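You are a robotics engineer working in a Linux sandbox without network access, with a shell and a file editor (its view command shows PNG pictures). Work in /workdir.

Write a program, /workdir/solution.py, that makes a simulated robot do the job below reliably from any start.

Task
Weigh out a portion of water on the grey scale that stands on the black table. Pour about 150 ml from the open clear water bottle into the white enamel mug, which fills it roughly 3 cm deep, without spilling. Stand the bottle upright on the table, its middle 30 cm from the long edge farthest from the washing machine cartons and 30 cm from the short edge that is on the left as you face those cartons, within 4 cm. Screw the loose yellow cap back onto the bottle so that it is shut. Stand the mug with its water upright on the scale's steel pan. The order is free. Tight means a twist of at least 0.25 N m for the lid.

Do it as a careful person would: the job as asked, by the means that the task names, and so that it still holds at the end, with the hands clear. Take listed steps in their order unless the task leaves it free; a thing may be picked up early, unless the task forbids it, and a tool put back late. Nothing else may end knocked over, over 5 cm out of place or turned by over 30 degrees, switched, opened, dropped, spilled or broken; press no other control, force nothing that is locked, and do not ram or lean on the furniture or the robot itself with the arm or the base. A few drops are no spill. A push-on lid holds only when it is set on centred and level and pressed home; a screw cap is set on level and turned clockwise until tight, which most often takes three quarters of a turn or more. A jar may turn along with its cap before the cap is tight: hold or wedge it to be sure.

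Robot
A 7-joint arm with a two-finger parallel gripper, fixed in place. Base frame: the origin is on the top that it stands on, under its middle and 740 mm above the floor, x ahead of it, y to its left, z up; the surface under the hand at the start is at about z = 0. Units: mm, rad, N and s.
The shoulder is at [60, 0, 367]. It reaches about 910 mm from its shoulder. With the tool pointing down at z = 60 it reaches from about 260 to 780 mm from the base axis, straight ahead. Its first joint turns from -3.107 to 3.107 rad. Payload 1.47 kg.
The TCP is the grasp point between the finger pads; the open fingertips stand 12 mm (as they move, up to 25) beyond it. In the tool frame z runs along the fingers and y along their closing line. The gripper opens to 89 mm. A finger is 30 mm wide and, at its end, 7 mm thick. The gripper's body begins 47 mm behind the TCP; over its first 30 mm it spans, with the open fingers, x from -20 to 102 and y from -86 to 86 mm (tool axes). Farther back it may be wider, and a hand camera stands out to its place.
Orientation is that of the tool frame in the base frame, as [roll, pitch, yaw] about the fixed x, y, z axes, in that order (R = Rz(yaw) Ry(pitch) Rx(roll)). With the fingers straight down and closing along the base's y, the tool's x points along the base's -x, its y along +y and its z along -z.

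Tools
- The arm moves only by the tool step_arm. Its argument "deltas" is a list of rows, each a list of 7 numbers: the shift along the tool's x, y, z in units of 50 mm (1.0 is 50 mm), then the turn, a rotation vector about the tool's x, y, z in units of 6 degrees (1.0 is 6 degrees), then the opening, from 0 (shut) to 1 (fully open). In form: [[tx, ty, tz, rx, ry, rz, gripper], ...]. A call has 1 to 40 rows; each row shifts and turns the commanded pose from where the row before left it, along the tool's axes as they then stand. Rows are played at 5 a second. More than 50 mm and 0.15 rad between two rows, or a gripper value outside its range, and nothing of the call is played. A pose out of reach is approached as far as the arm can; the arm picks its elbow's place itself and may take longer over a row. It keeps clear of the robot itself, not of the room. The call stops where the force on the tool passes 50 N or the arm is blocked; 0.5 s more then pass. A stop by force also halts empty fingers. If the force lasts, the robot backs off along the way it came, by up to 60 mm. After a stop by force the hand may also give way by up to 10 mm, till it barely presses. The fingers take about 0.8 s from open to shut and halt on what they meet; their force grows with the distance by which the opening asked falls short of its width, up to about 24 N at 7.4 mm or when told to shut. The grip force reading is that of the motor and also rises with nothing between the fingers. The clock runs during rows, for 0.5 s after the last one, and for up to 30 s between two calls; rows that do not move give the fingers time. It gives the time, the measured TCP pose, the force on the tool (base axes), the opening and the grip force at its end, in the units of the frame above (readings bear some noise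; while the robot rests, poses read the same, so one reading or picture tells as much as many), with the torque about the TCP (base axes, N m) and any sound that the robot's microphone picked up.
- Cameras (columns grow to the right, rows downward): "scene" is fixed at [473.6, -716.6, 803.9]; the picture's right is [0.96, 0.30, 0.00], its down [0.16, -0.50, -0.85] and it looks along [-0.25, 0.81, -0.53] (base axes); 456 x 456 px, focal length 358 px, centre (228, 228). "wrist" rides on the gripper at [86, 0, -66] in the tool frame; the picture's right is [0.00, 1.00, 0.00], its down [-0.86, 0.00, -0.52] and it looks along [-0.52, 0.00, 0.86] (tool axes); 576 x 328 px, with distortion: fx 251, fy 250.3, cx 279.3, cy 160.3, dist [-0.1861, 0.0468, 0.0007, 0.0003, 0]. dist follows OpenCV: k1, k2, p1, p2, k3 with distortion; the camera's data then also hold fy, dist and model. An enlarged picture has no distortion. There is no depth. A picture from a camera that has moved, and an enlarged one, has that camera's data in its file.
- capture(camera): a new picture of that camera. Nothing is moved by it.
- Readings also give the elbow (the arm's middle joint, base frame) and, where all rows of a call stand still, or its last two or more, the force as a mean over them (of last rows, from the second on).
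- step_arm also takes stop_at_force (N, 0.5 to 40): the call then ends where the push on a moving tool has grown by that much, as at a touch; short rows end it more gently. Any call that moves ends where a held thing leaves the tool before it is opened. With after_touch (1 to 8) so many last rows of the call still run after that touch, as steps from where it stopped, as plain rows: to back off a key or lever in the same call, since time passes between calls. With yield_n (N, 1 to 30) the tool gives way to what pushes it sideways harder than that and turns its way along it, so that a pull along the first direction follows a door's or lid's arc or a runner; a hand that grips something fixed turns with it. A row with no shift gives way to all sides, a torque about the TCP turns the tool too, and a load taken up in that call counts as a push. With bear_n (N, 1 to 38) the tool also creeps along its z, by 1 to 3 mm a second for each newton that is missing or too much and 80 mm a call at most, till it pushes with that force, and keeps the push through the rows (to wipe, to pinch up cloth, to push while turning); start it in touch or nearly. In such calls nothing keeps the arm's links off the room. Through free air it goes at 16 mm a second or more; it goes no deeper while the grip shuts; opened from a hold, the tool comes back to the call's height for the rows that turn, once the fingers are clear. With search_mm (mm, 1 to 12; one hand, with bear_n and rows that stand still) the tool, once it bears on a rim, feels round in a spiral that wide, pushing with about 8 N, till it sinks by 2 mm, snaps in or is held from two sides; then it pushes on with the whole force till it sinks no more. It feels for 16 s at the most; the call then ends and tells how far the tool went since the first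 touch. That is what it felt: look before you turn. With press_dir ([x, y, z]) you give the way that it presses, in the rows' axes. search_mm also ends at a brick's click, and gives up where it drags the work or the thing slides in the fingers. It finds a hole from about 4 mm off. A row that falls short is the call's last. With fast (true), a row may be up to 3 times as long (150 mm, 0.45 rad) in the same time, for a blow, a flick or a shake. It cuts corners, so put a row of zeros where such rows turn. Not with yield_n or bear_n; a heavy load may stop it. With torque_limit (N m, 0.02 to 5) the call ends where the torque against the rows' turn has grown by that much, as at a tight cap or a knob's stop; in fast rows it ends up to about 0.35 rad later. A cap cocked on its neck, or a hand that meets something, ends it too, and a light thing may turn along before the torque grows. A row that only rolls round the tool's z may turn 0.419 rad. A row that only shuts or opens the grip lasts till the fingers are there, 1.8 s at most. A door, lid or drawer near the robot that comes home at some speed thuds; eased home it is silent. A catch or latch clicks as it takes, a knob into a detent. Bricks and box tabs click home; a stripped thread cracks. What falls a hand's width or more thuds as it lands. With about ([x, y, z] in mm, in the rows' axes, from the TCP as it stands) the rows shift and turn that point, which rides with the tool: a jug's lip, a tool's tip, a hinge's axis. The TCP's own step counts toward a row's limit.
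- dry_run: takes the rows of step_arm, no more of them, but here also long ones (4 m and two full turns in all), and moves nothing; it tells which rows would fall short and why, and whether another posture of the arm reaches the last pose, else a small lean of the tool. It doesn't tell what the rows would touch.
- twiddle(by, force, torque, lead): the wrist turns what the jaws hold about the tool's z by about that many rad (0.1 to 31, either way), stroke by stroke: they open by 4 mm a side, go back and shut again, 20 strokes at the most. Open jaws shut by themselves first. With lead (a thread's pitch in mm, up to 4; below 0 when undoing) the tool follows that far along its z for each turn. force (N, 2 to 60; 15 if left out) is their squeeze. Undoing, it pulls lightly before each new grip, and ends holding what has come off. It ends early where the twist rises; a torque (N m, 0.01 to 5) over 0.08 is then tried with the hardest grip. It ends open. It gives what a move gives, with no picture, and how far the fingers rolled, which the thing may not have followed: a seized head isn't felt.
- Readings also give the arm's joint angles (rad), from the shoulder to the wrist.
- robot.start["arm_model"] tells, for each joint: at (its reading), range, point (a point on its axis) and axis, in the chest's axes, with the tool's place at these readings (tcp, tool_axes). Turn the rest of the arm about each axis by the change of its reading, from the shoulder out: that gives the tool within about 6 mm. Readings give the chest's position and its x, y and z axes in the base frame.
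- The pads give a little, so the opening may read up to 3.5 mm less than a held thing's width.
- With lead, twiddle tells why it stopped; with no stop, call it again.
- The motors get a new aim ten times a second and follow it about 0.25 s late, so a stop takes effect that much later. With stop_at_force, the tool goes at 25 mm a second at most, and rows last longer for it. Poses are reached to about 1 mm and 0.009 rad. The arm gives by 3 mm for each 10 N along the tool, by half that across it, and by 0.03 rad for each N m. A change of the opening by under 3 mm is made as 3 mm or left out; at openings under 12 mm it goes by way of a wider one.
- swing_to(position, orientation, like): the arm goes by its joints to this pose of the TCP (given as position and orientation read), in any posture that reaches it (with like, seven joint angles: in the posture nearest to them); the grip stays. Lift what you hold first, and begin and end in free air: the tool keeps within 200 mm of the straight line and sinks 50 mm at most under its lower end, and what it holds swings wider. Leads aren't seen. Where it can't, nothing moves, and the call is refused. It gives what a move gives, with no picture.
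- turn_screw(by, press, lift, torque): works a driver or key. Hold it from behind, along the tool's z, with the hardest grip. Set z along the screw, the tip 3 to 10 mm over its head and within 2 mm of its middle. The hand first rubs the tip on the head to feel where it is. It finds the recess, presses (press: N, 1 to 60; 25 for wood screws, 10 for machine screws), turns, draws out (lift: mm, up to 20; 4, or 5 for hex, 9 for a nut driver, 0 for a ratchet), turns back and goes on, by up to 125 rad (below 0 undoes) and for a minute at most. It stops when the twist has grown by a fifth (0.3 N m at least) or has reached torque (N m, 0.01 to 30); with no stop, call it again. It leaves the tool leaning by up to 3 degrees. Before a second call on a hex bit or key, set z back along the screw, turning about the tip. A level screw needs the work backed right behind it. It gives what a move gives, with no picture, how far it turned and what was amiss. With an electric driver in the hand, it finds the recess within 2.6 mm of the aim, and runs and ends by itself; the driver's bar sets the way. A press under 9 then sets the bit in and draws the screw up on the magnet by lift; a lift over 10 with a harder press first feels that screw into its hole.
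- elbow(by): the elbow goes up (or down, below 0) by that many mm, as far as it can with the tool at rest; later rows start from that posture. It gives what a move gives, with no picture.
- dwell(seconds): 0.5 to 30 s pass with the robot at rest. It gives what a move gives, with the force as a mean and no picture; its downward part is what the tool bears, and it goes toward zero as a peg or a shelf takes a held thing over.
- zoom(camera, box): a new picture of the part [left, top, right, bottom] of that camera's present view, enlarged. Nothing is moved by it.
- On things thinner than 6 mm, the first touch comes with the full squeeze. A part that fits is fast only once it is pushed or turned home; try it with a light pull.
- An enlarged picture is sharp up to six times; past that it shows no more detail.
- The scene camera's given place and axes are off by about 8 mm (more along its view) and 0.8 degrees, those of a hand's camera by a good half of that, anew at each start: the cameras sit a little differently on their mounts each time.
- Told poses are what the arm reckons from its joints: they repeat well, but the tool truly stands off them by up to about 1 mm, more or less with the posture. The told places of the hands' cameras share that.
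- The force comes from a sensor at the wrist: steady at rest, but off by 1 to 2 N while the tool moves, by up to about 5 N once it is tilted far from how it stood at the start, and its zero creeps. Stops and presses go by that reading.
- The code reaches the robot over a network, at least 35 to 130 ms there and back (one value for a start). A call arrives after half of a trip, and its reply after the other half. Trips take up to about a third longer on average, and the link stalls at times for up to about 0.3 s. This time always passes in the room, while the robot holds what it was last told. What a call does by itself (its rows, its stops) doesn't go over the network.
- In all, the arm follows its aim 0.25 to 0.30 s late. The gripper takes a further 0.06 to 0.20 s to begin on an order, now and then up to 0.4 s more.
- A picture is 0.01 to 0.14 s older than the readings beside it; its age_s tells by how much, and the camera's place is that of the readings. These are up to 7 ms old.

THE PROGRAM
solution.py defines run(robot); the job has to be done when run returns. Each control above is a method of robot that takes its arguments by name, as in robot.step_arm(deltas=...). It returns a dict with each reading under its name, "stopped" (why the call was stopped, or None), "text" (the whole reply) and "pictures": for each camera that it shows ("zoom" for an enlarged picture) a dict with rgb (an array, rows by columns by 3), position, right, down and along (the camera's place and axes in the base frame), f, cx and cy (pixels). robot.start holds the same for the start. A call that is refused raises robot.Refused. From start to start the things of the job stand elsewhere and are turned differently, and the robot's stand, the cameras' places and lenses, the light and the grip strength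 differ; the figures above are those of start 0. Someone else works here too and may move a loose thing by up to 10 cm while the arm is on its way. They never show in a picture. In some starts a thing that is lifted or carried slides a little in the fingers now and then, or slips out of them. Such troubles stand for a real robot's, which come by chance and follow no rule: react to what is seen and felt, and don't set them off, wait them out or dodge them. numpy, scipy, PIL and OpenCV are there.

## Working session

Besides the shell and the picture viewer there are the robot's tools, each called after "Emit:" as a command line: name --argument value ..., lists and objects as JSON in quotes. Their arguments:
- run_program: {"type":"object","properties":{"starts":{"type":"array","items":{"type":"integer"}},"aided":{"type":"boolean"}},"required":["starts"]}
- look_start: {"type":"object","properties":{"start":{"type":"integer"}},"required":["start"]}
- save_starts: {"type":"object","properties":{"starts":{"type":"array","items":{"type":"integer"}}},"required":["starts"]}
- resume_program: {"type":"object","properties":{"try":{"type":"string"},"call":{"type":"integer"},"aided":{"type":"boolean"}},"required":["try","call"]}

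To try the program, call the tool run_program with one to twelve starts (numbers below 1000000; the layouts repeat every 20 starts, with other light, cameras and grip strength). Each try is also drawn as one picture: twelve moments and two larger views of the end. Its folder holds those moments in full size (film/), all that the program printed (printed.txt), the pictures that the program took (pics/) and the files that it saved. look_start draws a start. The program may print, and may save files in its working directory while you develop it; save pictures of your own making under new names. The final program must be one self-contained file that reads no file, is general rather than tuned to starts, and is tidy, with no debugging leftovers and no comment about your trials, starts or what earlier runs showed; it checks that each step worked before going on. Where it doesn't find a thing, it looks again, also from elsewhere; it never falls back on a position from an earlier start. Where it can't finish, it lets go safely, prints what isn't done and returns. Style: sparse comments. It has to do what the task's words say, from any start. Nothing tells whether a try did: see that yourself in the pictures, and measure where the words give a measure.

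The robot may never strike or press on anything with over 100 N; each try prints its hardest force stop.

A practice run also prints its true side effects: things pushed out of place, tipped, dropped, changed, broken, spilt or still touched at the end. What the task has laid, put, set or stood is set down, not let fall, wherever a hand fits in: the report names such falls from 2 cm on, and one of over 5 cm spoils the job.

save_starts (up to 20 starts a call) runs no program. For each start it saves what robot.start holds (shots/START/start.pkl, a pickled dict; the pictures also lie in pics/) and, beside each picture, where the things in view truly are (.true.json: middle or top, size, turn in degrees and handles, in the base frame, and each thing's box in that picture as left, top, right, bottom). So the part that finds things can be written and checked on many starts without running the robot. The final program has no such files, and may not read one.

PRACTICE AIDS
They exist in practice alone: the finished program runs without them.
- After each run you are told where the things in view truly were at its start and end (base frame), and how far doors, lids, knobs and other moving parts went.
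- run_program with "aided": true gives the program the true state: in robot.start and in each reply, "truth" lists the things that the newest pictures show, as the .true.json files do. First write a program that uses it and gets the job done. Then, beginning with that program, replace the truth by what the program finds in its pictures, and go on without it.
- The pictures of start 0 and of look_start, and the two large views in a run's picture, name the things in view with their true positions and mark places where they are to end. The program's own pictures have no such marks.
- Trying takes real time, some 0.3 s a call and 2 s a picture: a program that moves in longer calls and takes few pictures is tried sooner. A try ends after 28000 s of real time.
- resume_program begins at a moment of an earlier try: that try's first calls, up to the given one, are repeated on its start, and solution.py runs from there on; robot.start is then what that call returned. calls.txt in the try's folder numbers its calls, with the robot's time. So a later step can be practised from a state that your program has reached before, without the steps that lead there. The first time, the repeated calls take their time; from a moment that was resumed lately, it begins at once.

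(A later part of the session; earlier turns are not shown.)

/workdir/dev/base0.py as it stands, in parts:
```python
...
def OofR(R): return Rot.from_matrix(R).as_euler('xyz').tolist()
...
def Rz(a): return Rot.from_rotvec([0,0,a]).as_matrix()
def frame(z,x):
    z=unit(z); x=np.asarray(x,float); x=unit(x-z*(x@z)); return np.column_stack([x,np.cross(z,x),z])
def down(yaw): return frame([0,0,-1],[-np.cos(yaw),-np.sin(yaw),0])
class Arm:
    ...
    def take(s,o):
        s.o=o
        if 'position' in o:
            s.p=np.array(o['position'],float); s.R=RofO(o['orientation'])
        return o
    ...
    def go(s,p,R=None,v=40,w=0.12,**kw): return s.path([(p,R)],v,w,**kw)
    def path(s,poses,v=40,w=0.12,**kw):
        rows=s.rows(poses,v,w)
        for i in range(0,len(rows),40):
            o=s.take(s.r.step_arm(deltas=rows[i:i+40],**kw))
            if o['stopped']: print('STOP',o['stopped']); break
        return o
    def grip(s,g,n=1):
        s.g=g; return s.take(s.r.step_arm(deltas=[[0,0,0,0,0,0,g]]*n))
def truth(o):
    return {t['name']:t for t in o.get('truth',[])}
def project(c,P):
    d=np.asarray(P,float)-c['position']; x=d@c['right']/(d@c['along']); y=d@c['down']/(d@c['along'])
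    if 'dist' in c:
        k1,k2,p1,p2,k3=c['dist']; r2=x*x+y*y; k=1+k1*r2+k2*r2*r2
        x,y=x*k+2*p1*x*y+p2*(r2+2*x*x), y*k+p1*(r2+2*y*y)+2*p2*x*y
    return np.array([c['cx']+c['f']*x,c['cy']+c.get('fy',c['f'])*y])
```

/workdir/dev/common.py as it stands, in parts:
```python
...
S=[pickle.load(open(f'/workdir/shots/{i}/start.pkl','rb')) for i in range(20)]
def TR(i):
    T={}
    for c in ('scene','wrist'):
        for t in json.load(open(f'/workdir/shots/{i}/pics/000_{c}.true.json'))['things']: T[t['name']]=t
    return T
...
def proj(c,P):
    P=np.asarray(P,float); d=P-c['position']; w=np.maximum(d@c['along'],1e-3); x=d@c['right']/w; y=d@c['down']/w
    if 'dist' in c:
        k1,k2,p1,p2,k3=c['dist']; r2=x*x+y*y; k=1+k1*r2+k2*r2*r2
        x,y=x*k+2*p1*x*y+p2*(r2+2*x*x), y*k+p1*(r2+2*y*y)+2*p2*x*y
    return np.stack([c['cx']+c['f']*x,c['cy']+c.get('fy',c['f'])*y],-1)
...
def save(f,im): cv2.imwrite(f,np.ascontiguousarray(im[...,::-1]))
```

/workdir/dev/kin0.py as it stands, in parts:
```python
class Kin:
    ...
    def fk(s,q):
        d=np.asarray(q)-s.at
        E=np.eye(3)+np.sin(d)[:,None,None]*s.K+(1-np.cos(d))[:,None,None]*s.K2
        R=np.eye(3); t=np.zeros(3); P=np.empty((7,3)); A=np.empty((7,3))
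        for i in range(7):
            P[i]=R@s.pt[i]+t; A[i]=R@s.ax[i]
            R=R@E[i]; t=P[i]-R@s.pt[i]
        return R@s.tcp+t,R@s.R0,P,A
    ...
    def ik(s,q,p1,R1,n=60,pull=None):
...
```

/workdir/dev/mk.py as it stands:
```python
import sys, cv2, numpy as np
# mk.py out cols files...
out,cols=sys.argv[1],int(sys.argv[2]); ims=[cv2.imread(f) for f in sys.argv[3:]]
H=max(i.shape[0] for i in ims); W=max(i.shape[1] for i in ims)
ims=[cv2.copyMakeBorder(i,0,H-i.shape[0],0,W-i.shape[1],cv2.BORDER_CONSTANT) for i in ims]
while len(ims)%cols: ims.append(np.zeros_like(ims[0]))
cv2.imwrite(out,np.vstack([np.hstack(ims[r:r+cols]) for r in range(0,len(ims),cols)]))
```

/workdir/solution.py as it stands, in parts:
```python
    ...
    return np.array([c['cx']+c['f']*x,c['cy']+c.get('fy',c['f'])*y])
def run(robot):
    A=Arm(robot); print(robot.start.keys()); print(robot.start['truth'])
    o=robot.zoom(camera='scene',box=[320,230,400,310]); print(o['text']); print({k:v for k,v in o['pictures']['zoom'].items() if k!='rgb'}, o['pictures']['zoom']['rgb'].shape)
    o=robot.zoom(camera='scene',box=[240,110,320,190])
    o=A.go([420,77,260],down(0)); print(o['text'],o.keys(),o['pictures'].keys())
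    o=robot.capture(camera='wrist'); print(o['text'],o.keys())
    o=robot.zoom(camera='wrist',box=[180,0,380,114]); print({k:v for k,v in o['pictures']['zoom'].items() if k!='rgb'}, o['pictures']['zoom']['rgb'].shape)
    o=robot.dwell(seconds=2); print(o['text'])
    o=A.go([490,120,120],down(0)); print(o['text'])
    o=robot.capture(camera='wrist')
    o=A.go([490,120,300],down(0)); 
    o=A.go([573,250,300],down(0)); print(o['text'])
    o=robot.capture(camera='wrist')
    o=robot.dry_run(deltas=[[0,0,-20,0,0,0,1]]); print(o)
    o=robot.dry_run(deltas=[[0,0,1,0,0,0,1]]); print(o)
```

View /workdir/dev/v.png

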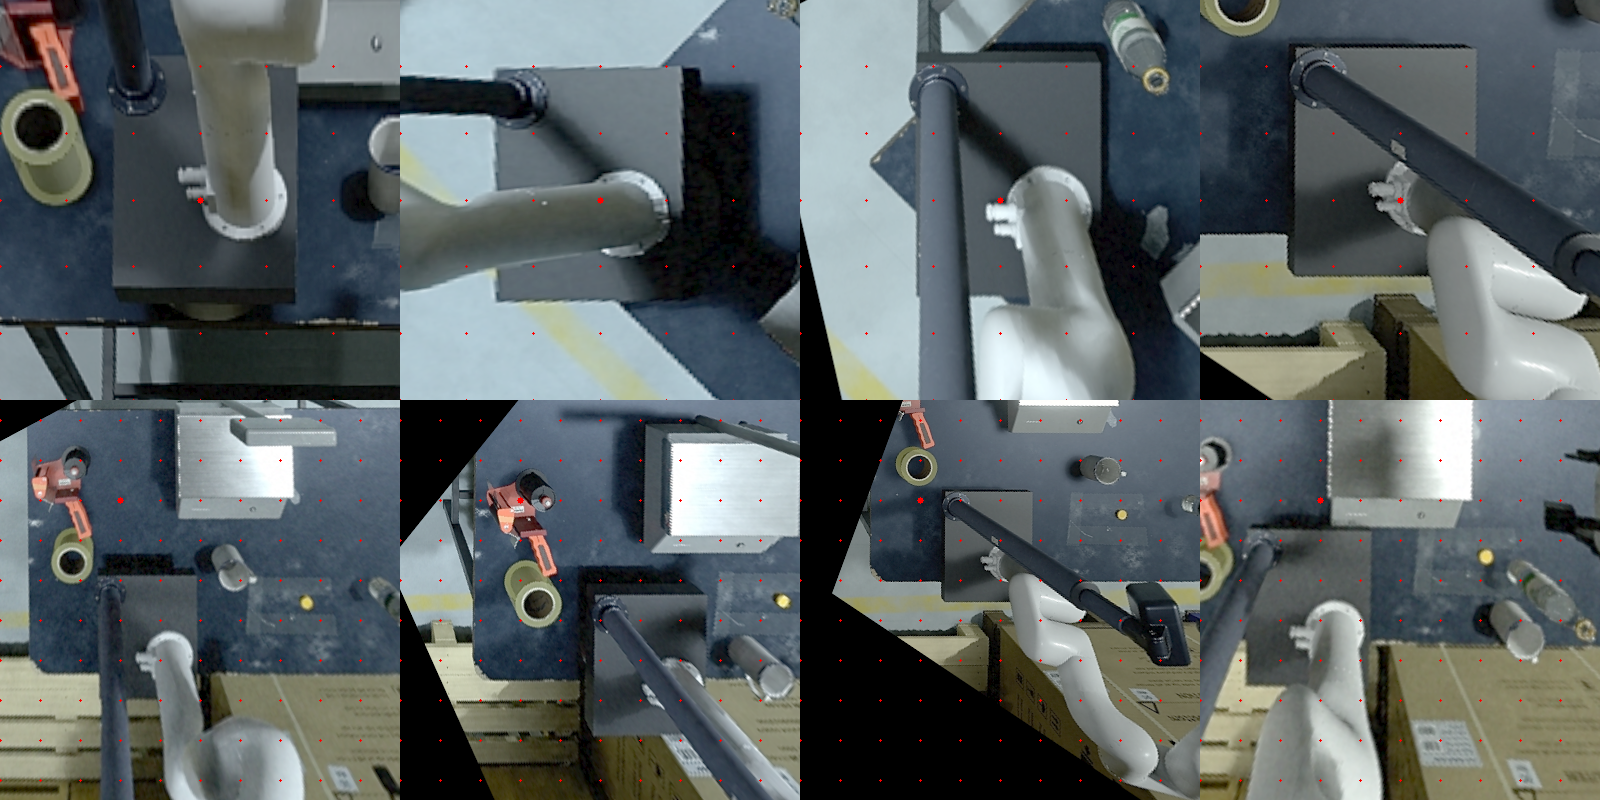

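```bash
cd /workdir; cat >> dev/common.py <<'E'
def ray(c,uv):
    uv=np.asarray(uv,float).reshape(-1,1,2)
    Kk=np.array([[c['f'],0,c['cx']],[0,c.get('fy',c['f']),c['cy']],[0,0,1]])
    xy=cv2.undistortPointsIter(uv,Kk,np.array(c.get('dist',np.zeros(5)),float),None,None,(3,50,1e-9)).reshape(-1,2)
    return xy[:,:1]*c['right']+xy[:,1:]*c['down']+c['along']
def onplane(c,uv,ax,v):
    d=ray(c,uv); return c['position']+d*((v-c['position'][ax])/d[:,ax])[:,None]
def wire(im,c,lo,hi,col=(255,0,0),R=np.eye(3),t=np.zeros(3),k=1):
    import itertools
    C=[np.array(p) for p in itertools.product(*zip(lo,hi))]
    for a,b in itertools.combinations(C,2):
        if (a!=b).sum()==1:
            uv=proj(c,np.linspace(a,b,10)@R.T+t)*k
            cv2.polylines(im,[np.round(uv*8).astype(np.int32)],False,col,1,cv2.LINE_AA,3)
E
cat > dev/t2.py <<'E'
exec(open('dev/common.py').read())
c=S[0]['pictures']['wrist']
print(onplane(c,[[163,18],[182,150],[197,215]],2,-740))
print(onplane(c,[[150,10],[170,150]],2,-610))
c=S[19]['pictures']['scene']
for y in (-400,-450,-500): print(onplane(c,[[1497-1368,508-456],[1672-1368,547-456]],1,y))
c=S[4]['pictures']['scene']
for y in (-400,-450,-500): print(onplane(c,[[228,530-456],[385,560-456]],1,y))
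ims=[]
for i in (4,6,8,13,17,10):
    c=S[i]['pictures']['scene']; im=cv2.resize((255*(c['rgb']/255.)**.6).astype(np.uint8),None,fx=3,fy=3,interpolation=cv2.INTER_CUBIC)
    t=TR(i)['shop scale pan']; R=Rz(np.radians(t['yaw'])); p=np.array(t['top'])*[1,1,0]
    wire(im,c,(-160,-200,0),(160,160,85),R=R,t=p,k=3)
    wire(im,c,(-150,-112,95),(150,112,105),(0,255,0),R=R,t=p,k=3)
    wire(im,c,(-85,110,325),(85,160,420),(0,255,255),R=R,t=p,k=3)
    u,v=(proj(c,p+[0,0,190])*3).astype(int); im=cv2.copyMakeBorder(im,300,300,300,300,0)
    ims.append(im[v+50:v+550,u+50:u+550])
save('dev/v.png',np.vstack([np.hstack(ims[:3]),np.hstack(ims[3:])]))
E
python3 dev/t2.py
```

```text
[[ 345.54 -573.3  -740.  ]
 [1028.61 -594.44 -740.  ]
 [1521.67 -596.82 -740.  ]]
[[ 312.55 -567.28 -610.  ]
 [ 956.99 -599.26 -610.  ]]
[[1143.56 -400.    466.23]
 [ 260.61 -400.    473.54]]
[[1190.42 -450.    441.48]
 [ 274.61 -450.    449.06]]
[[1237.28 -500.    416.73]
 [ 288.62 -500.    424.59]]
[[ 924.61 -400.    463.  ]
 [  35.03 -400.    500.25]]
[[ 986.66 -450.    447.16]
 [  62.29 -450.    485.86]]
[[1048.7  -500.    431.31]
 [  89.55 -500.    471.47]]
```

View /workdir/dev/v.png

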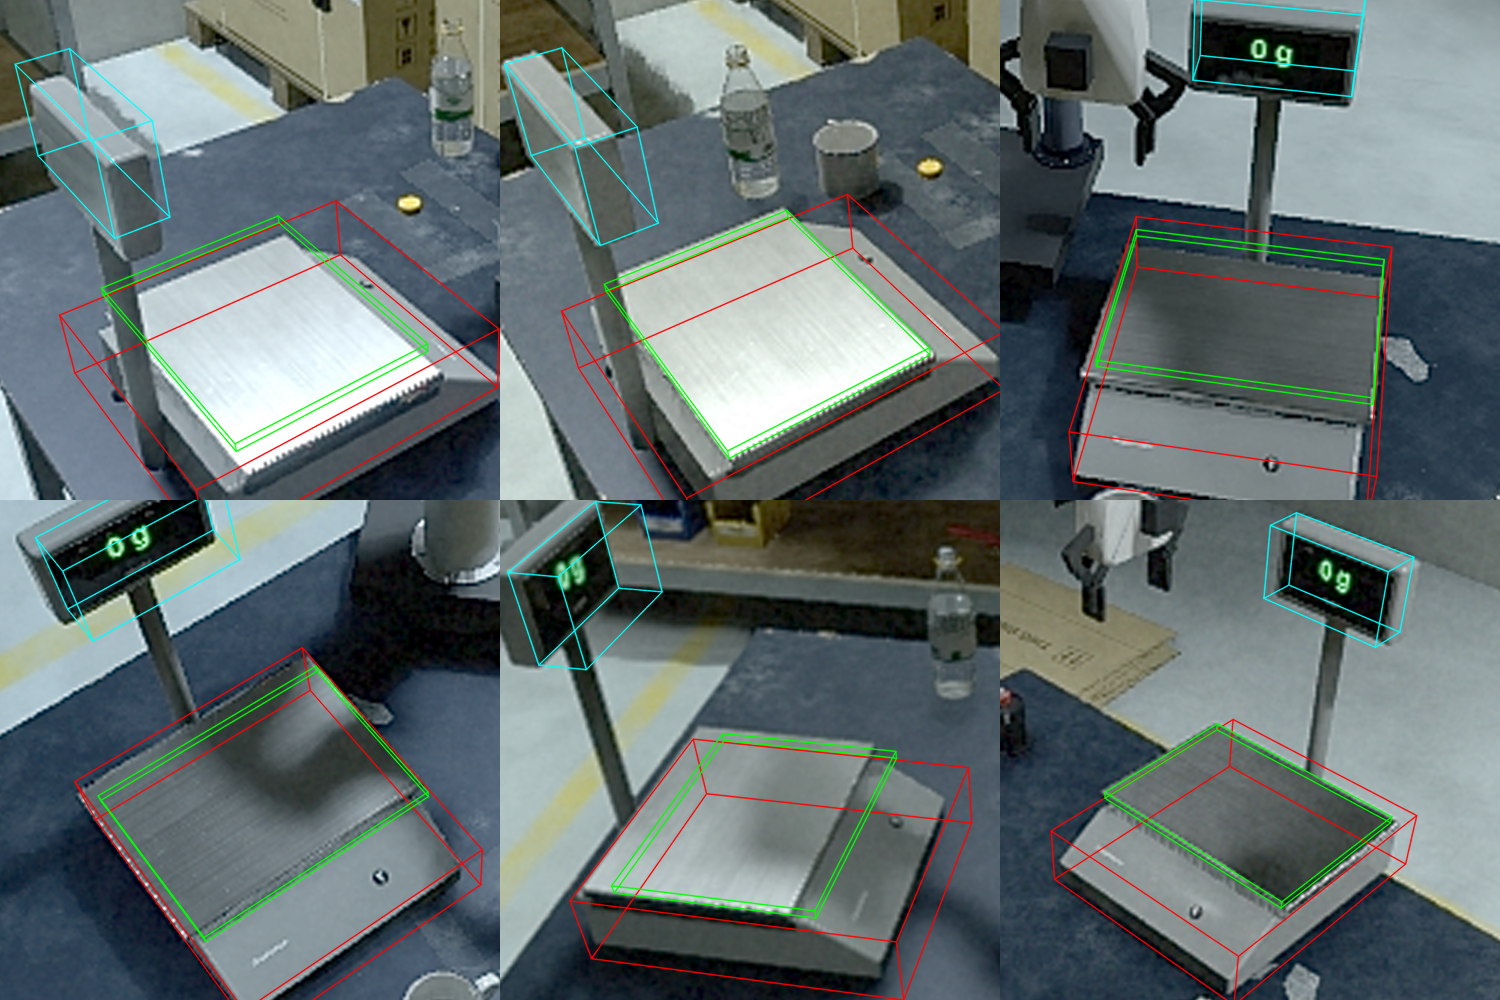

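```bash
cd /workdir; cat > dev/t3.py <<'E'
exec(open('dev/common.py').read())
K=Kin(S[0]['arm_model']); rng=np.random.default_rng(0)
def sols(p,R,n=30):
    out=[]
    for k in range(n):
        q0=np.array([np.arctan2(p[1],p[0]-60),0.3,0,1.5,0,0,0])+rng.normal(size=7)*[.5,.4,.5,.5,2,1,2]
        q0=np.clip(q0,K.lo,K.hi)
        q,e=K.ik(q0,np.array(p,float),R,pull=np.array([q0[0],0.3,0,1.5,0,0.8,0]))
        if e<1e-3 and not any(np.abs(q-x).max()<0.6 for x in out): out.append(q)
    return out
for yaw in (-30,0,30,60,90,120):
  for up in (1,-1):
    a=np.radians(yaw); R=frame([np.cos(a),np.sin(a),-0.1],[0,0,up])
    for q in sols([573,250,115],R):
        p,_,P,A=K.fk(q)
        if P[5][2]>110 and P[3][2]>300: print(yaw,up,q,P[5],P[3])
E
python3 dev/t3.py
```

```text
-30 1 [ 1.29  0.99 -0.48  1.88 -1.44  1.09  2.79] [353.4  346.68 210.62] [158.41 253.85 487.44]
-30 -1 [ 1.19  0.96 -0.37  1.88 -1.5   1.17 -0.34] [353.73 347.2  210.81] [176.37 242.26 495.07]
-30 -1 [-1.3  -1.54  2.04  1.96 -0.55  0.5  -0.76] [338.99 324.93 194.57] [ 27.18 295.57 353.27]
0 1 [ 0.53  0.77  0.18  2.25 -2.47  1.44  2.96] [334.82 236.54 214.  ] [263.42 130.35 540.95]
0 1 [ 1.57  1.09 -0.8   2.15 -2.13  0.83 -2.84] [334.6  272.46 211.78] [ 98.11 276.24 471.26]
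0 -1 [-0.63  1.62  1.01  2.3   2.87  1.72 -1.18] [330.29 179.9  168.68] [ 321.8  -134.98  323.74]
0 -1 [ 0.94  0.78 -0.2   2.22 -2.33  1.26 -0.01] [334.94 249.24 215.2 ] [212.24 189.65 538.72]
0 -1 [-1.32 -1.42  2.09  2.1  -2.05  0.5   0.53] [333.91 288.41 204.88] [ 32.7  295.9  385.12]
30 -1 [ 1.29  0.99 -0.71  2.34 -2.92  1.37  0.57] [345.11 166.18 203.07] [166.51 247.15 494.3 ]
30 -1 [ 0.04  0.77  0.31  2.34  2.9   1.36 -0.19] [373.97 118.34 213.8 ] [298.42  24.53 543.6 ]
60 1 [ 0.02  0.8   0.11  2.15  2.16  1.3  -3.02] [446.05  48.34 214.63] [306.02  10.17 534.33]
60 1 [-0.72  1.15  0.86  2.09  1.85  0.71  3.01] [462.72  38.7  214.51] [ 297.92 -154.86  456.67]
60 -1 [-0.23  0.84  0.35  2.13  2.07  1.15  0.04] [451.13  45.47 215.14] [309.3  -39.51 524.87]
90 1 [-0.39  1.06  0.49  1.77  1.23  1.14 -2.67] [538.38  11.11 206.85] [326.6  -82.26 470.86]
90 -1 [-0.36  1.04  0.46  1.76  1.26  1.17  0.46] [538.83  11.14 207.16] [327.52 -74.92 474.02]
90 -1 [ 2.28 -1.51 -2.08  1.84  0.43  0.69  0.87] [514.71   9.24 188.19] [ 285.5  -194.23  359.46]
120 1 [-0.34  1.44  0.68  1.1   0.53  1.55 -2.25] [642.23  11.83 187.01] [350.19 -66.44 365.5 ]
120 -1 [-0.16  1.35  0.35  1.08  0.83  1.67  0.77] [647.09  15.42 193.73] [355.7  -29.92 384.27]
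```

```bash
cd /workdir; cat > dev/e2.py <<'E'
AM=%s
def zs(robot,P,h=60):
    u,v=project(SC,P); return robot.zoom(camera='scene',box=[int(u-h),int(v-h),int(u+h),int(v+h)])
def rd(o,*k): print({a:o.get(a) for a in ('clock','position','gripper_width','grasp_force','contact_force','mean force','wrist_torque','stopped')+k})
def run(robot):
    global SC
    SC=robot.start['pictures']['scene']
    A=Arm(robot); K=Kin(AM)
    def swing(p,R,like):
        q,e=K.ik(like,np.array(p,float),R)
        o=A.take(robot.swing_to(position=list(map(float,p)),orientation=OofR(R),like=q.tolist())); print('swing',q.round(2),o['joint angles'],o['clock']); return o
    R=down(np.pi)
    swing([370,77-41,250],R,[0.2,0,0,2,0,1.2,0])
    A.grip(0.45)
    A.go([370,77-41,82],R); robot.capture(camera='wrist'); zs(robot,[370,77,120],45)
    rd(robot.dwell(seconds=2))
    rd(A.grip(0)); rd(A.go([370,36,130],R,v=15)); rd(robot.dwell(seconds=2)); o=robot.capture(camera='wrist'); print(truth(o)['enamel mug']); zs(robot,[370,77,120],45)
    A.go([370,36,230],R); A.go([335,360-41,230],R); A.go([335,360-41,200],R)
    rd(A.go([335,360-41,170],R,v=3,stop_at_force=3)); rd(robot.dwell(seconds=1)); rd(A.grip(0.4)); A.go([335,319,330],R); A.grip(1)
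    o=zs(robot,[250,540,370],30); print(truth(o))
    a=np.radians(60); d=np.array([np.cos(a),np.sin(a),-0.1]); R=frame(d,[0,0,-1]); B=np.array([573,250,115.])
    swing(B-d*100+[0,0,150],R,[-0.1,0.6,0.2,2.13,2.07,1.15,0.04])
    A.go(B-d*100,R); robot.capture(camera='wrist'); A.go(B,R,v=20); zs(robot,B-d*100,75)
    for k in range(3): rd(robot.dwell(seconds=3))
    rd(A.grip(0)); rd(A.go(B+[0,0,20],R,v=8))
    for k in range(3): rd(robot.dwell(seconds=3))
    o=robot.capture(camera='wrist'); print(truth(o))
    A.go(B+[0,0,130],R); 
    a=np.radians(90); d=np.array([np.cos(a),np.sin(a),-0.1]); R=frame(d,[0,0,-1])
    A.go([460,360,250],R)
    for k in range(3): rd(robot.dwell(seconds=3),'joint angles')
    robot.capture(camera='wrist'); zs(robot,[400,360,250],70)
E
python3 - <<'E'
import pickle
am=pickle.load(open('/workdir/shots/0/start.pkl','rb'))['arm_model']
open('/workdir/dev/am.py','w').write('AM=%r\n'%am)
s=open('/workdir/dev/e2.py').read().replace('AM=%s\n','')
h,r=s.split('def run(robot)')
open('/workdir/dev/h.py','w').write(h); open('/workdir/dev/e2.py','w').write('def run(robot)'+r)
E
cat dev/base0.py dev/kin0.py dev/am.py dev/h.py dev/e2.py > solution.py
```

```text
(no output)
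```

Emit:
run_program --starts '[0]' --aided true

```text
start 0: the program ran to its end; ended at 74 s after 41 calls; force stops 0; side effects: water is still touched; picture: runs/013_start0/film.png
truly, at the start (base frame, mm): water bottle middle [573.0, 250.0, 107.0], turned -31.0 degrees; enamel mug middle [370.0, 77.0, 40.0], turned 83.0 degrees; shop scale pan top [250.0, 407.0, 105.0], turned 0.0 degrees; lid middle [490.0, 120.0, 7.0], turned 180.0 degrees
truly, at the end (base frame, mm): water bottle middle [459.0, 359.0, 241.0], turned -1.0 degrees; enamel mug middle [338.0, 371.0, 145.0], turned 79.0 degrees; shop scale pan top [250.0, 407.0, 105.0], turned 0.0 degrees; shop scale tare button middle [310.0, 243.0, 64.0], slid to -0.0 (shut 0.0, open 2.0); shop scale middle [250.0, 387.0, 210.0], turned 0.0 degrees; lid middle [490.0, 120.0, 7.0], turned 180.0 degrees
truly, parts that move: shop scale tare button slides from 0 (shut) to 2 (open) mm: -0 at the start, -0 to -0 on the way, -0 at the end
ped': None}
{'clock': 51.4, 'position': [573.0, 250.4, 134.8], 'gripper_width': 60.7, 'grasp_force': 24.0, 'contact_force': [0.1, 0.6, -3.1], 'mean force': [0.08, 0.6, -3.14], 'wrist_torque': [-0.15, 0.09, -0.03], 'stopped': None}
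{'clock': 55.0, 'position': [573.0, 250.4, 134.8], 'gripper_width': 60.7, 'grasp_force': 23.7, 'contact_force': [0.1, 0.6, -3.2], 'mean force': [0.06, 0.59, -3.16], 'wrist_torque': [-0.14, 0.09, -0.04], 'stopped': None}
{'clock': 58.6, 'position': [573.0, 250.4, 134.8], 'gripper_width': 60.7, 'grasp_force': 23.6, 'contact_force': [0.1, 0.6, -3.2], 'mean force': [0.07, 0.58, -3.18], 'wrist_torque': [-0.14, 0.08, -0.04], 'stopped': None}
{'water bottle': {'name': 'water bottle', 'centre': [573.0, 251.0, 126.0], 'size': [64.0, 64.0, 213.0], 'yaw': -31.0, 'tilt': 0, 'foot_top_z': [20.0, 233.0]}, 'enamel mug': {'name': 'enamel mug', 'centre': [338.0, 371.0, 145.0], 'size': [118.0, 86.0, 80.0], 'yaw': 79.0, 'tilt': 0, 'foot_top_z': [105.0, 185.0], 'handles': [[349.0, 427.0, 156.0]]}, 'shop scale pan': {'name': 'shop scale pan', 'top': [250.0, 407.0, 105.0], 'size': [296.0, 220.0], 'yaw': 0.0}, 'lid': {'name': 'lid', 'centre': [490.0, 120.0, 7.0], 'size': [32.0, 32.0, 13.0], 'yaw': 180.0, 'tilt': 0, 'foot_top_z': [0.0, 13.0]}, 'shop scale tare button': {'name': 'shop scale tare button', 'centre': [310.0, 243.0, 64.0], 'handles': [[310.0, 243.0, 66.0]], 'moves': 'slides', 'axis': [0.0, 0.51, -0.86], 'now': -0.0, 'shut_open': [0.0, 2.0]}, 'shop scale': {'name': 'shop scale', 'centre': [250.0, 387.0, 210.0], 'size': [320.0, 360.0, 420.0], 'yaw': 0.0, 'tilt': 0, 'foot_top_z': [0.0, 420.0]}}
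{'clock': 66.6, 'position': [459.0, 358.9, 250.0], 'gripper_width': 60.7, 'grasp_force': 23.9, 'contact_force': [-0.3, 0.7, -3.1], 'mean force': [-0.3, 0.72, -3.12], 'wrist_torque': [-0.17, 0.0, -0.05], 'stopped': None, 'joint angles': [-0.049, 0.438, 0.387, 2.269, 1.737, 1.206, 0.428]}
{'clock': 70.2, 'position': [459.0, 358.9, 250.0], 'gripper_width': 60.7, 'grasp_force': 23.3, 'contact_force': [-0.3, 0.7, -3.2], 'mean force': [-0.29, 0.69, -3.13], 'wrist_torque': [-0.17, 0.0, -0.04], 'stopped': None, 'joint angles': [-0.049, 0.438, 0.387, 2.269, 1.737, 1.206, 0.428]}
{'clock': 73.8, 'position': [459.0, 358.9, 250.0], 'gripper_width': 60.7, 'grasp_force': 23.9, 'contact_force': [-0.4, 0.7, -3.2], 'mean force': [-0.29, 0.64, -3.15], 'wrist_torque': [-0.17, 0.0, -0.05], 'stopped': None, 'joint angles': [-0.049, 0.438, 0.387, 2.269, 1.737, 1.206, 0.428]}
```

```bash
cd /workdir; cut -c1-260 runs/013_start0/printed.txt | head -16; P=runs/013_start0/pics; ls $P/*.png; python3 dev/mk.py dev/v.png 3 $P/*_zoom.png;  python3 dev/mk.py dev/v2.png 3 $(ls $P/*_wrist.png | tail -n +2)
```

```text
swing [ 0.15 -0.44 -0.03  2.7  -0.02  0.88  0.13] [0.14, -0.44, -0.021, 2.7, -0.012, 0.881, 0.127] 3.3
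{'clock': 9.1, 'position': [369.3, 35.2, 82.4], 'gripper_width': 40.1, 'grasp_force': 0.0, 'contact_force': [0.0, -0.2, 0.0], 'mean force': [-0.04, -0.12, 0.06], 'wrist_torque': [0.03, 0.0, 0.0], 'stopped': None}
{'clock': 10.5, 'position': [369.6, 35.8, 83.2], 'gripper_width': 8.9, 'grasp_force': 23.7, 'contact_force': [-0.2, 0.9, 2.0], 'mean force': [-0.21, 0.3, 1.11], 'wrist_torque': [0.28, -0.01, 0.02], 'stopped': None}
{'clock': 11.9, 'position': [369.4, 35.4, 128.9], 'gripper_width': 8.4, 'grasp_force': 24.0, 'contact_force': [0.1, 0.2, -1.4], 'mean force': None, 'wrist_torque': [-0.08, 0.02, 0.0], 'stopped': None}
{'clock': 14.5, 'position': [370.0, 35.6, 129.3], 'gripper_width': 8.4, 'grasp_force': 23.9, 'contact_force': [0.1, 0.0, -1.5], 'mean force': [0.03, 0.05, -1.42], 'wrist_torque': [-0.05, 0.01, 0.0], 'stopped': None}
{'name': 'enamel mug', 'centre': [373.0, 84.0, 81.0], 'size': [118.0, 86.0, 80.0], 'yaw': 80.0, 'tilt': 7, 'foot_top_z': [34.0, 128.0], 'handles': [[382.0, 141.0, 86.0]]}
STOP stopped in row 5: the force on the tool changed by as much as was asked; the commanded pose now lies on the row's line, as far along as the tool got
{'clock': 21.1, 'position': [335.2, 319.6, 194.2], 'gripper_width': 8.4, 'grasp_force': 23.3, 'contact_force': [0.1, -0.2, -0.9], 'mean force': None, 'wrist_torque': [-0.01, -0.01, -0.01], 'stopped': "stopped in row 5: the force on the tool changed by as much 
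{'clock': 22.7, 'position': [335.3, 319.5, 194.2], 'gripper_width': 8.4, 'grasp_force': 24.2, 'contact_force': [0.1, 0.0, -1.0], 'mean force': [0.01, -0.01, -1.04], 'wrist_torque': [-0.01, 0.01, 0.0], 'stopped': None}
{'clock': 24.7, 'position': [335.3, 319.6, 194.2], 'gripper_width': 35.5, 'grasp_force': 0.0, 'contact_force': [0.0, -0.1, -0.1], 'mean force': [-0.01, -0.11, -0.21], 'wrist_torque': [0.02, 0.0, 0.0], 'stopped': None}
{'water bottle': {'name': 'water bottle', 'centre': [573.0, 250.0, 107.0], 'size': [64.0, 64.0, 213.0], 'yaw': -31.0, 'tilt': 0, 'foot_top_z': [0.0, 213.0]}, 'enamel mug': {'name': 'enamel mug', 'centre': [338.0, 371.0, 145.0], 'size': [118.0, 86.0, 80.0], 'ya
swing [-0.27  0.18  0.18  2.53  1.92  1.27  0.4 ] [-0.208, 0.182, 0.119, 2.52, 1.915, 1.283, 0.41] 30.5
{'clock': 37.4, 'position': [572.5, 250.1, 115.1], 'gripper_width': 88.8, 'grasp_force': 0.2, 'contact_force': [0.0, 0.6, 1.2], 'mean force': [0.04, 0.68, 1.16], 'wrist_torque': [-0.17, 0.09, -0.04], 'stopped': None}
{'clock': 41.0, 'position': [572.5, 250.1, 115.0], 'gripper_width': 88.8, 'grasp_force': 0.1, 'contact_force': [0.0, 0.7, 1.1], 'mean force': [0.0, 0.66, 1.17], 'wrist_torque': [-0.16, 0.09, -0.05], 'stopped': None}
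{'clock': 44.6, 'position': [572.5, 250.1, 115.1], 'gripper_width': 88.8, 'grasp_force': 0.0, 'contact_force': [0.1, 0.7, 1.2], 'mean force': [0.03, 0.69, 1.16], 'wrist_torque': [-0.17, 0.09, -0.05], 'stopped': None}
{'clock': 46.5, 'position': [572.7, 249.7, 115.1], 'gripper_width': 60.7, 'grasp_force': 23.8, 'contact_force': [-0.1, 0.2, 1.4], 'mean force': [0.05, 0.36, 1.36], 'wrist_torque': [-0.14, 0.09, -0.06], 'stopped': None}
runs/013_start0/pics/000_scene.png
runs/013_start0/pics/000_wrist.png
runs/013_start0/pics/005_wrist.png
runs/013_start0/pics/006_zoom.png
runs/013_start0/pics/012_wrist.png
runs/013_start0/pics/013_zoom.png
runs/013_start0/pics/024_zoom.png
runs/013_start0/pics/028_wrist.png
runs/013_start0/pics/030_zoom.png
runs/013_start0/pics/043_wrist.png
runs/013_start0/pics/051_wrist.png
runs/013_start0/pics/052_zoom.png
```

View /workdir/dev/v.png

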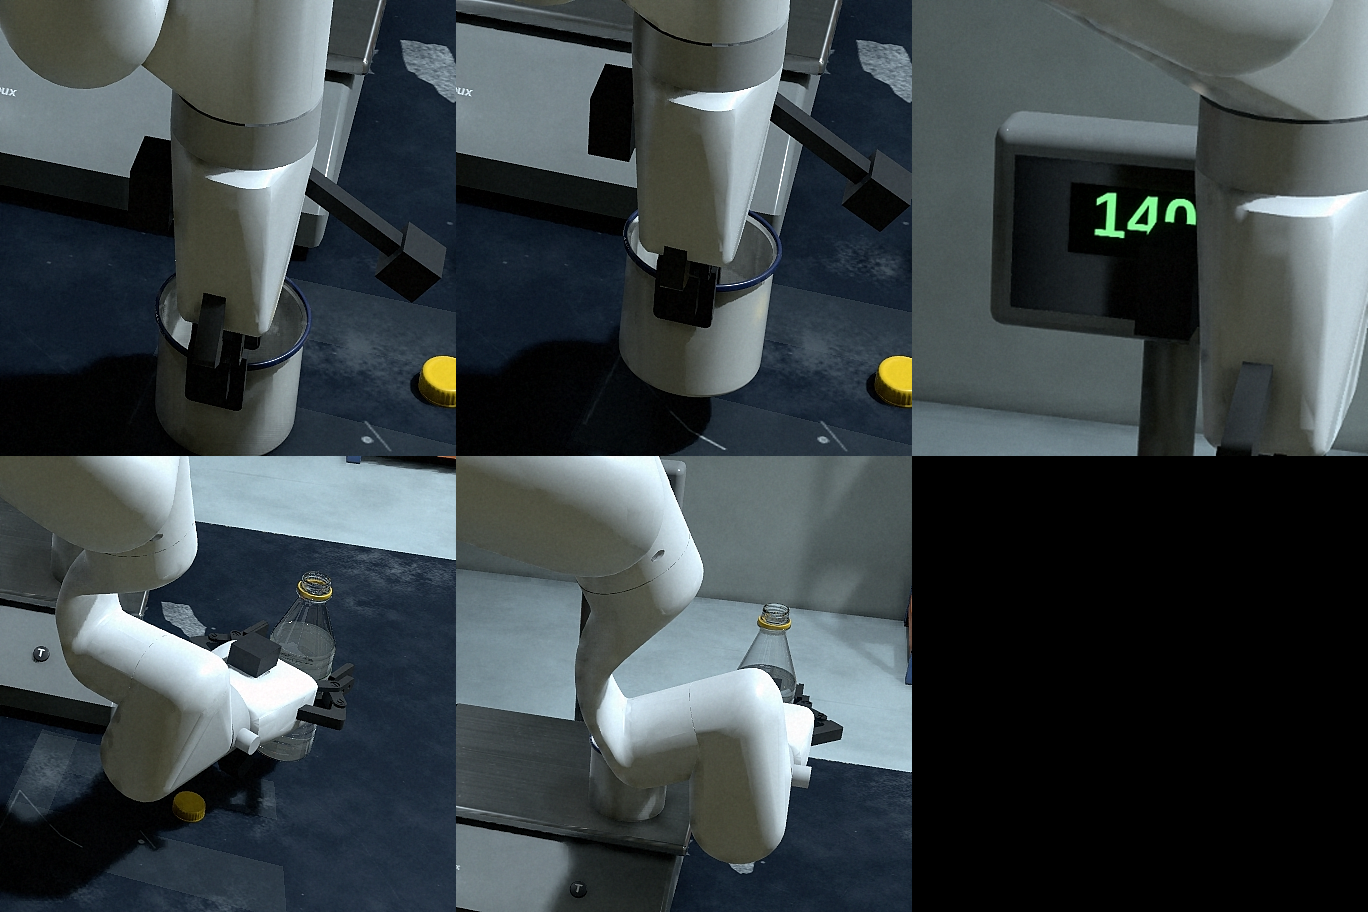

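View /workdir/dev/v2.png

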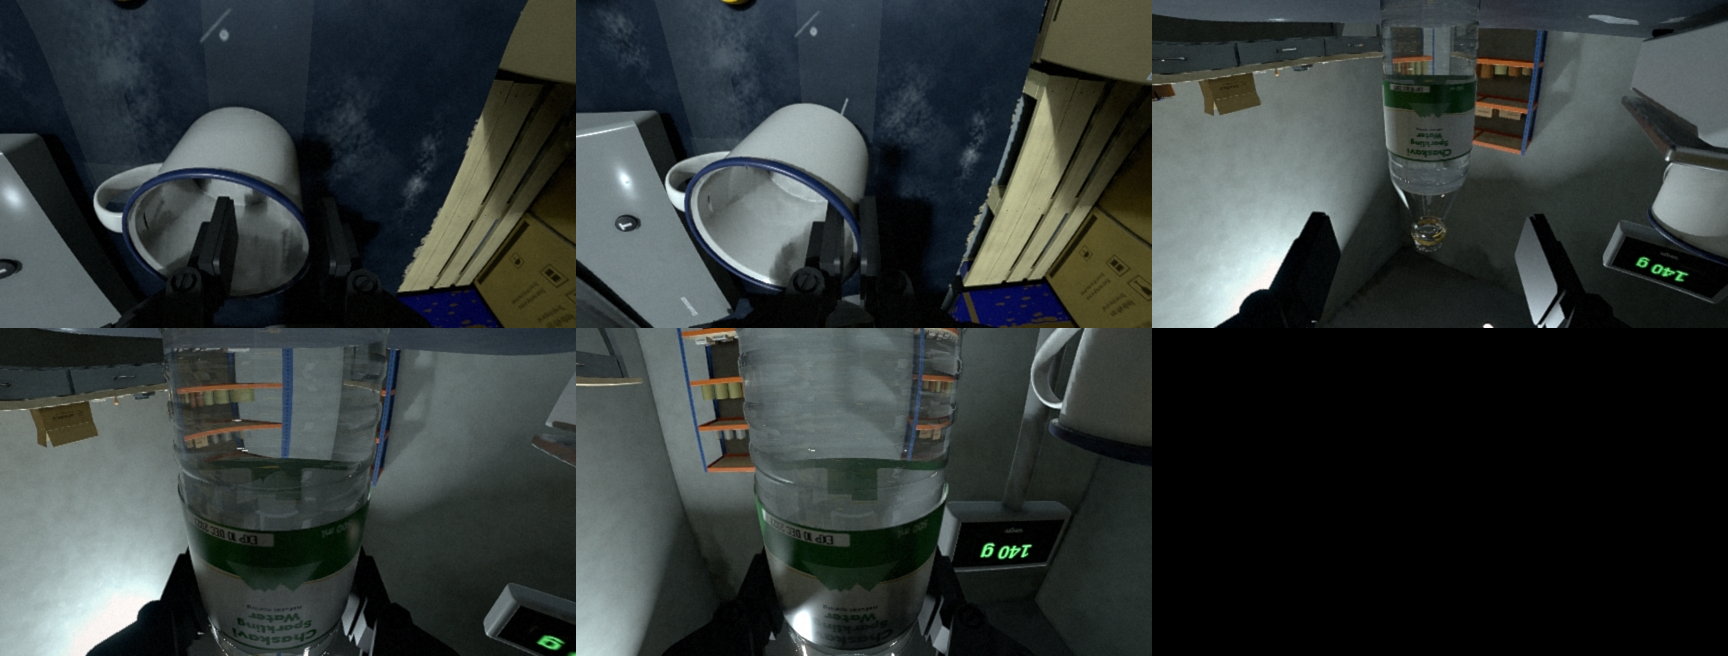

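```bash
cd /workdir; python3 - <<'E'
import pickle
d=pickle.load(open('/workdir/shots/0/start.pkl','rb'))['pictures']['scene']
open('/workdir/dev/sc0.py','w').write('SC={%s}\n'%','.join('%r:np.array(%r)'%(k,v.tolist()) if hasattr(v,'tolist') else '%r:%r'%(k,v) for k,v in d.items() if k!='rgb'))
E
cat > dev/e3.py <<'E'
def run(robot):
    A=Arm(robot); A.g=0
    a=np.radians(90); d=np.array([np.cos(a),np.sin(a),-0.1]); R0=frame(d,[0,0,-1])
    def pose(th,h=25):
        Q=Rot.from_rotvec([0,-np.radians(th),0]).as_matrix()
        lip=np.array([338+15,371,185+h+max(0,60-th)*1.0])
        return lip-Q@np.array([-12,0,98]),Q@R0
    A.path([pose(t) for t in (20,35,50)],v=20,w=0.06)
    for th in list(range(52,86,3)):
        o=A.go(*pose(th),w=0.02)
        o=robot.dwell(seconds=1); f1=o['mean force']
        if th>=64: zs(robot,[370,371,220],45)
        o=robot.dwell(seconds=2)
        print(th,o['clock'],f1,o['mean force'],o['wrist_torque'],truth(o)['water bottle']['tilt'],[l for l in o['text'].split('\n') if 'sound' in l or 'hear' in l])
        robot.capture(camera='wrist')
    A.path([pose(t) for t in (60,40,20)],v=25,w=0.1)
    A.go([460,360,250],R0)
    for k in range(3): rd(robot.dwell(seconds=3),'joint angles')
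    o=robot.capture(camera='wrist'); print(o['truth'])
E
cat dev/base0.py dev/kin0.py dev/am.py dev/sc0.py dev/h.py dev/e3.py > solution.py; tail -3 runs/013_start0/calls.txt
```

```text
39 73.8 s dwell
40 73.8 s capture
41 73.9 s zoom
```

Emit:
resume_program --try "runs/013_start0" --call 39 --aided true

```text
start 0: the program ran to its end; ended at 163 s after 63 calls; force stops 1, the hardest at 78 N; side effects: water is still touched; picture: runs/014_start0/film.png
truly, at the start (base frame, mm): water bottle middle [573.0, 250.0, 107.0], turned -31.0 degrees; enamel mug middle [370.0, 77.0, 40.0], turned 83.0 degrees; shop scale pan top [250.0, 407.0, 105.0], turned 0.0 degrees; lid middle [490.0, 120.0, 7.0], turned 180.0 degrees
truly, at the end (base frame, mm): water bottle middle [447.0, 365.0, 231.0], turned -2.0 degrees; enamel mug middle [328.0, 378.0, 145.0], turned 75.0 degrees; shop scale pan top [250.0, 407.0, 105.0], turned 0.0 degrees; shop scale middle [250.0, 387.0, 210.0], turned 0.0 degrees; lid middle [490.0, 120.0, 7.0], turned 180.0 degrees
truly, parts that move: shop scale tare button slides from 0 (shut) to 2 (open) mm: -0 at the start, -0 to -0 on the way, -0 at the end
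se is now the measured one
52 87.2 [-0.33, 0.69, -3.13] [-0.35, 0.69, -3.15] [-0.17, 0.15, -0.07] 52 []
55 92.6 [-0.38, 0.77, -3.25] [-0.36, 0.75, -3.25] [-0.15, 0.16, -0.08] 55 []
58 98.1 [1.03, 0.99, -0.6] [1.52, 1.15, 0.07] [-0.3, 0.17, 0.02] 58 []
61 103.5 [-0.39, 0.58, -2.65] [-0.35, 0.82, -2.82] [-0.17, 0.18, -0.06] 61 []
64 109.1 [-0.36, 0.72, -3.27] [-0.35, 0.73, -3.24] [-0.15, 0.17, -0.06] 64 []
67 114.6 [-0.33, 0.68, -3.25] [-0.36, 0.66, -3.24] [-0.15, 0.17, -0.05] 67 []
70 120.1 [-0.32, 0.84, -3.05] [-0.31, 0.83, -3.06] [-0.16, 0.18, -0.05] 70 []
73 125.7 [-0.4, 0.72, -3.33] [-0.4, 0.73, -3.33] [-0.15, 0.18, -0.08] 73 []
76 131.2 [-0.28, 0.75, -3.32] [-0.28, 0.74, -3.33] [-0.14, 0.17, -0.07] 76 []
79 136.7 [-0.24, 0.77, -3.25] [-0.25, 0.75, -3.16] [-0.13, 0.17, -0.07] 79 []
82 142.2 [-0.21, 0.7, -2.93] [-0.19, 0.71, -2.75] [-0.12, 0.15, -0.04] 82 []
85 147.8 [-0.46, 0.68, -2.43] [-0.47, 0.66, -2.22] [-0.13, 0.13, -0.09] 85 []
{'clock': 156.0, 'position': [447.7, 364.4, 242.9], 'gripper_width': 60.7, 'grasp_force': 23.3, 'contact_force': [-0.5, 0.6, -2.1], 'mean force': [-0.56, 0.7, -2.06], 'wrist_torque': [-0.15, 0.0, -0.08], 'stopped': None, 'joint angles': [-0.061, 0.456, 0.417, 2.276, 1.724, 1.196, 0.461]}
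{'clock': 159.6, 'position': [447.9, 364.4, 242.7], 'gripper_width': 60.7, 'grasp_force': 23.6, 'contact_force': [-0.5, 0.7, -2.1], 'mean force': [-0.55, 0.73, -2.08], 'wrist_torque': [-0.14, 0.0, -0.08], 'stopped': None, 'joint angles': [-0.061, 0.456, 0.417, 2.276, 1.724, 1.196, 0.461]}
{'clock': 163.2, 'position': [447.8, 364.4, 242.7], 'gripper_width': 60.7, 'grasp_force': 24.2, 'contact_force': [-0.5, 0.7, -2.0], 'mean force': [-0.57, 0.71, -2.07], 'wrist_torque': [-0.16, 0.0, -0.09], 'stopped': None, 'joint angles': [-0.061, 0.456, 0.417, 2.276, 1.724, 1.196, 0.461]}
[{'name': 'water bottle', 'centre': [447.0, 365.0, 231.0], 'size': [64.0, 64.0, 213.0], 'yaw': -2.0, 'tilt': 4, 'foot_top_z': [122.0, 340.0]}, {'name': 'enamel mug', 'centre': [328.0, 378.0, 145.0], 'size': [118.0, 86.0, 80.0], 'yaw': 75.0, 'tilt': 0, 'foot_top_z': [105.0, 185.0], 'handles': [[343.0, 433.0, 156.0]]}, {'name': 'shop scale pan', 'top': [250.0, 407.0, 105.0], 'size': [296.0, 220.0], 'yaw': 0.0}, {'name': 'shop scale', 'centre': [250.0, 387.0, 210.0], 'size': [320.0, 360.0, 420.0], 'yaw': 0.0, 'tilt': 0, 'foot_top_z': [0.0, 420.0]}, {'name': 'lid', 'centre': [490.0, 120.0, 7.0], 'size': [32.0, 32.0, 13.0], 'yaw': 180.0, 'tilt': 0, 'foot_top_z': [0.0, 13.0]}]
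```

```bash
cd /workdir; cut -c1-300 runs/014_start0/printed.txt | grep -n STOP; P=runs/014_start0/pics; Z=($(ls $P/*_zoom.png)); W=($(ls $P/*_wrist.png)); python3 dev/mk.py dev/v.png 3 ${Z[@]: -8:1} ${Z[@]: -3:1} ${Z[@]: -1:1} ${W[@]: -11:1} ${W[@]: -2:2}
```

```text
1:STOP stopped in row 7: the force on the tool passed its limit at 78 N (the readings are from after the stop); the commanded pose is now the measured one
```

View /workdir/dev/v.png

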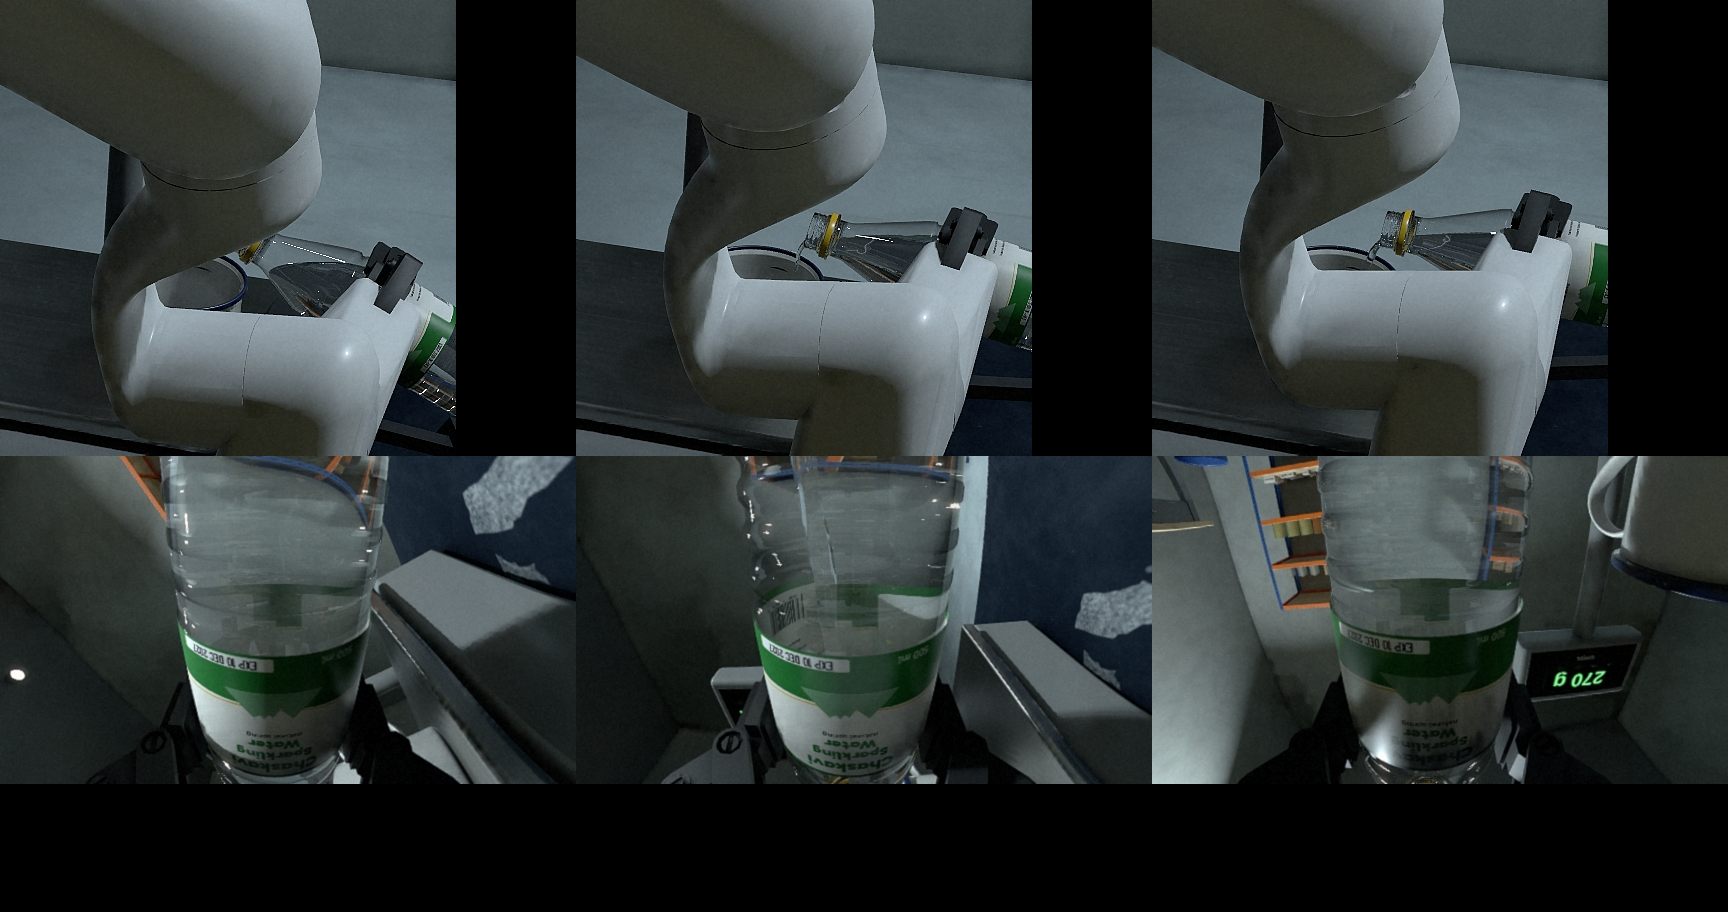

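```bash
cd /workdir; cat > dev/e4.py <<'E'
def run(robot):
    global SC
    SC=robot.start['pictures']['scene']
    A=Arm(robot); K=Kin(AM)
    def swing(p,R,like):
        q,e=K.ik(like,np.array(p,float),R)
        o=A.take(robot.swing_to(position=list(map(float,p)),orientation=OofR(R),like=q.tolist())); return o
    R=down(np.pi)
    swing([490,120,250],R,[0.2,0,0,2,0,1.2,0])
    print([robot.dwell(seconds=5)['mean force'][2] for k in range(24)])
    A.grip(0.55)
    A.go([490,120,60],R); A.take(robot.dwell(seconds=.5)); A.go([490,120,26.5],R,v=10); robot.capture(camera='wrist'); 
    rd(A.grip(0)); rd(A.go([490,120,300],R)); o=robot.capture(camera='wrist'); print(truth(o)['lid'])
    A.go([573,250,260],R);A.take(robot.dwell(seconds=.5));  A.go([573,250,245],R); A.take(robot.dwell(seconds=.5)); o=robot.capture(camera='wrist'); print(truth(o)['lid']); zs(robot,[573,250,215],38)
    o=A.go([573,250,220],R,v=1.5,stop_at_force=4); rd(o); print(truth(o)['lid']); zs(robot,[573,250,215],38)
    o=robot.twiddle(by=12,force=20,torque=0.35,lead=3); print(o['text'],truth(o)); A.take(o); zs(robot,[573,250,215],38)
    A.g=0.6; A.go([573,250,300],R); o=zs(robot,[573,250,215],38); print(truth(o))
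E
cat dev/base0.py dev/kin0.py dev/am.py dev/h.py dev/e4.py > solution.py
```

```text
(no output)
```

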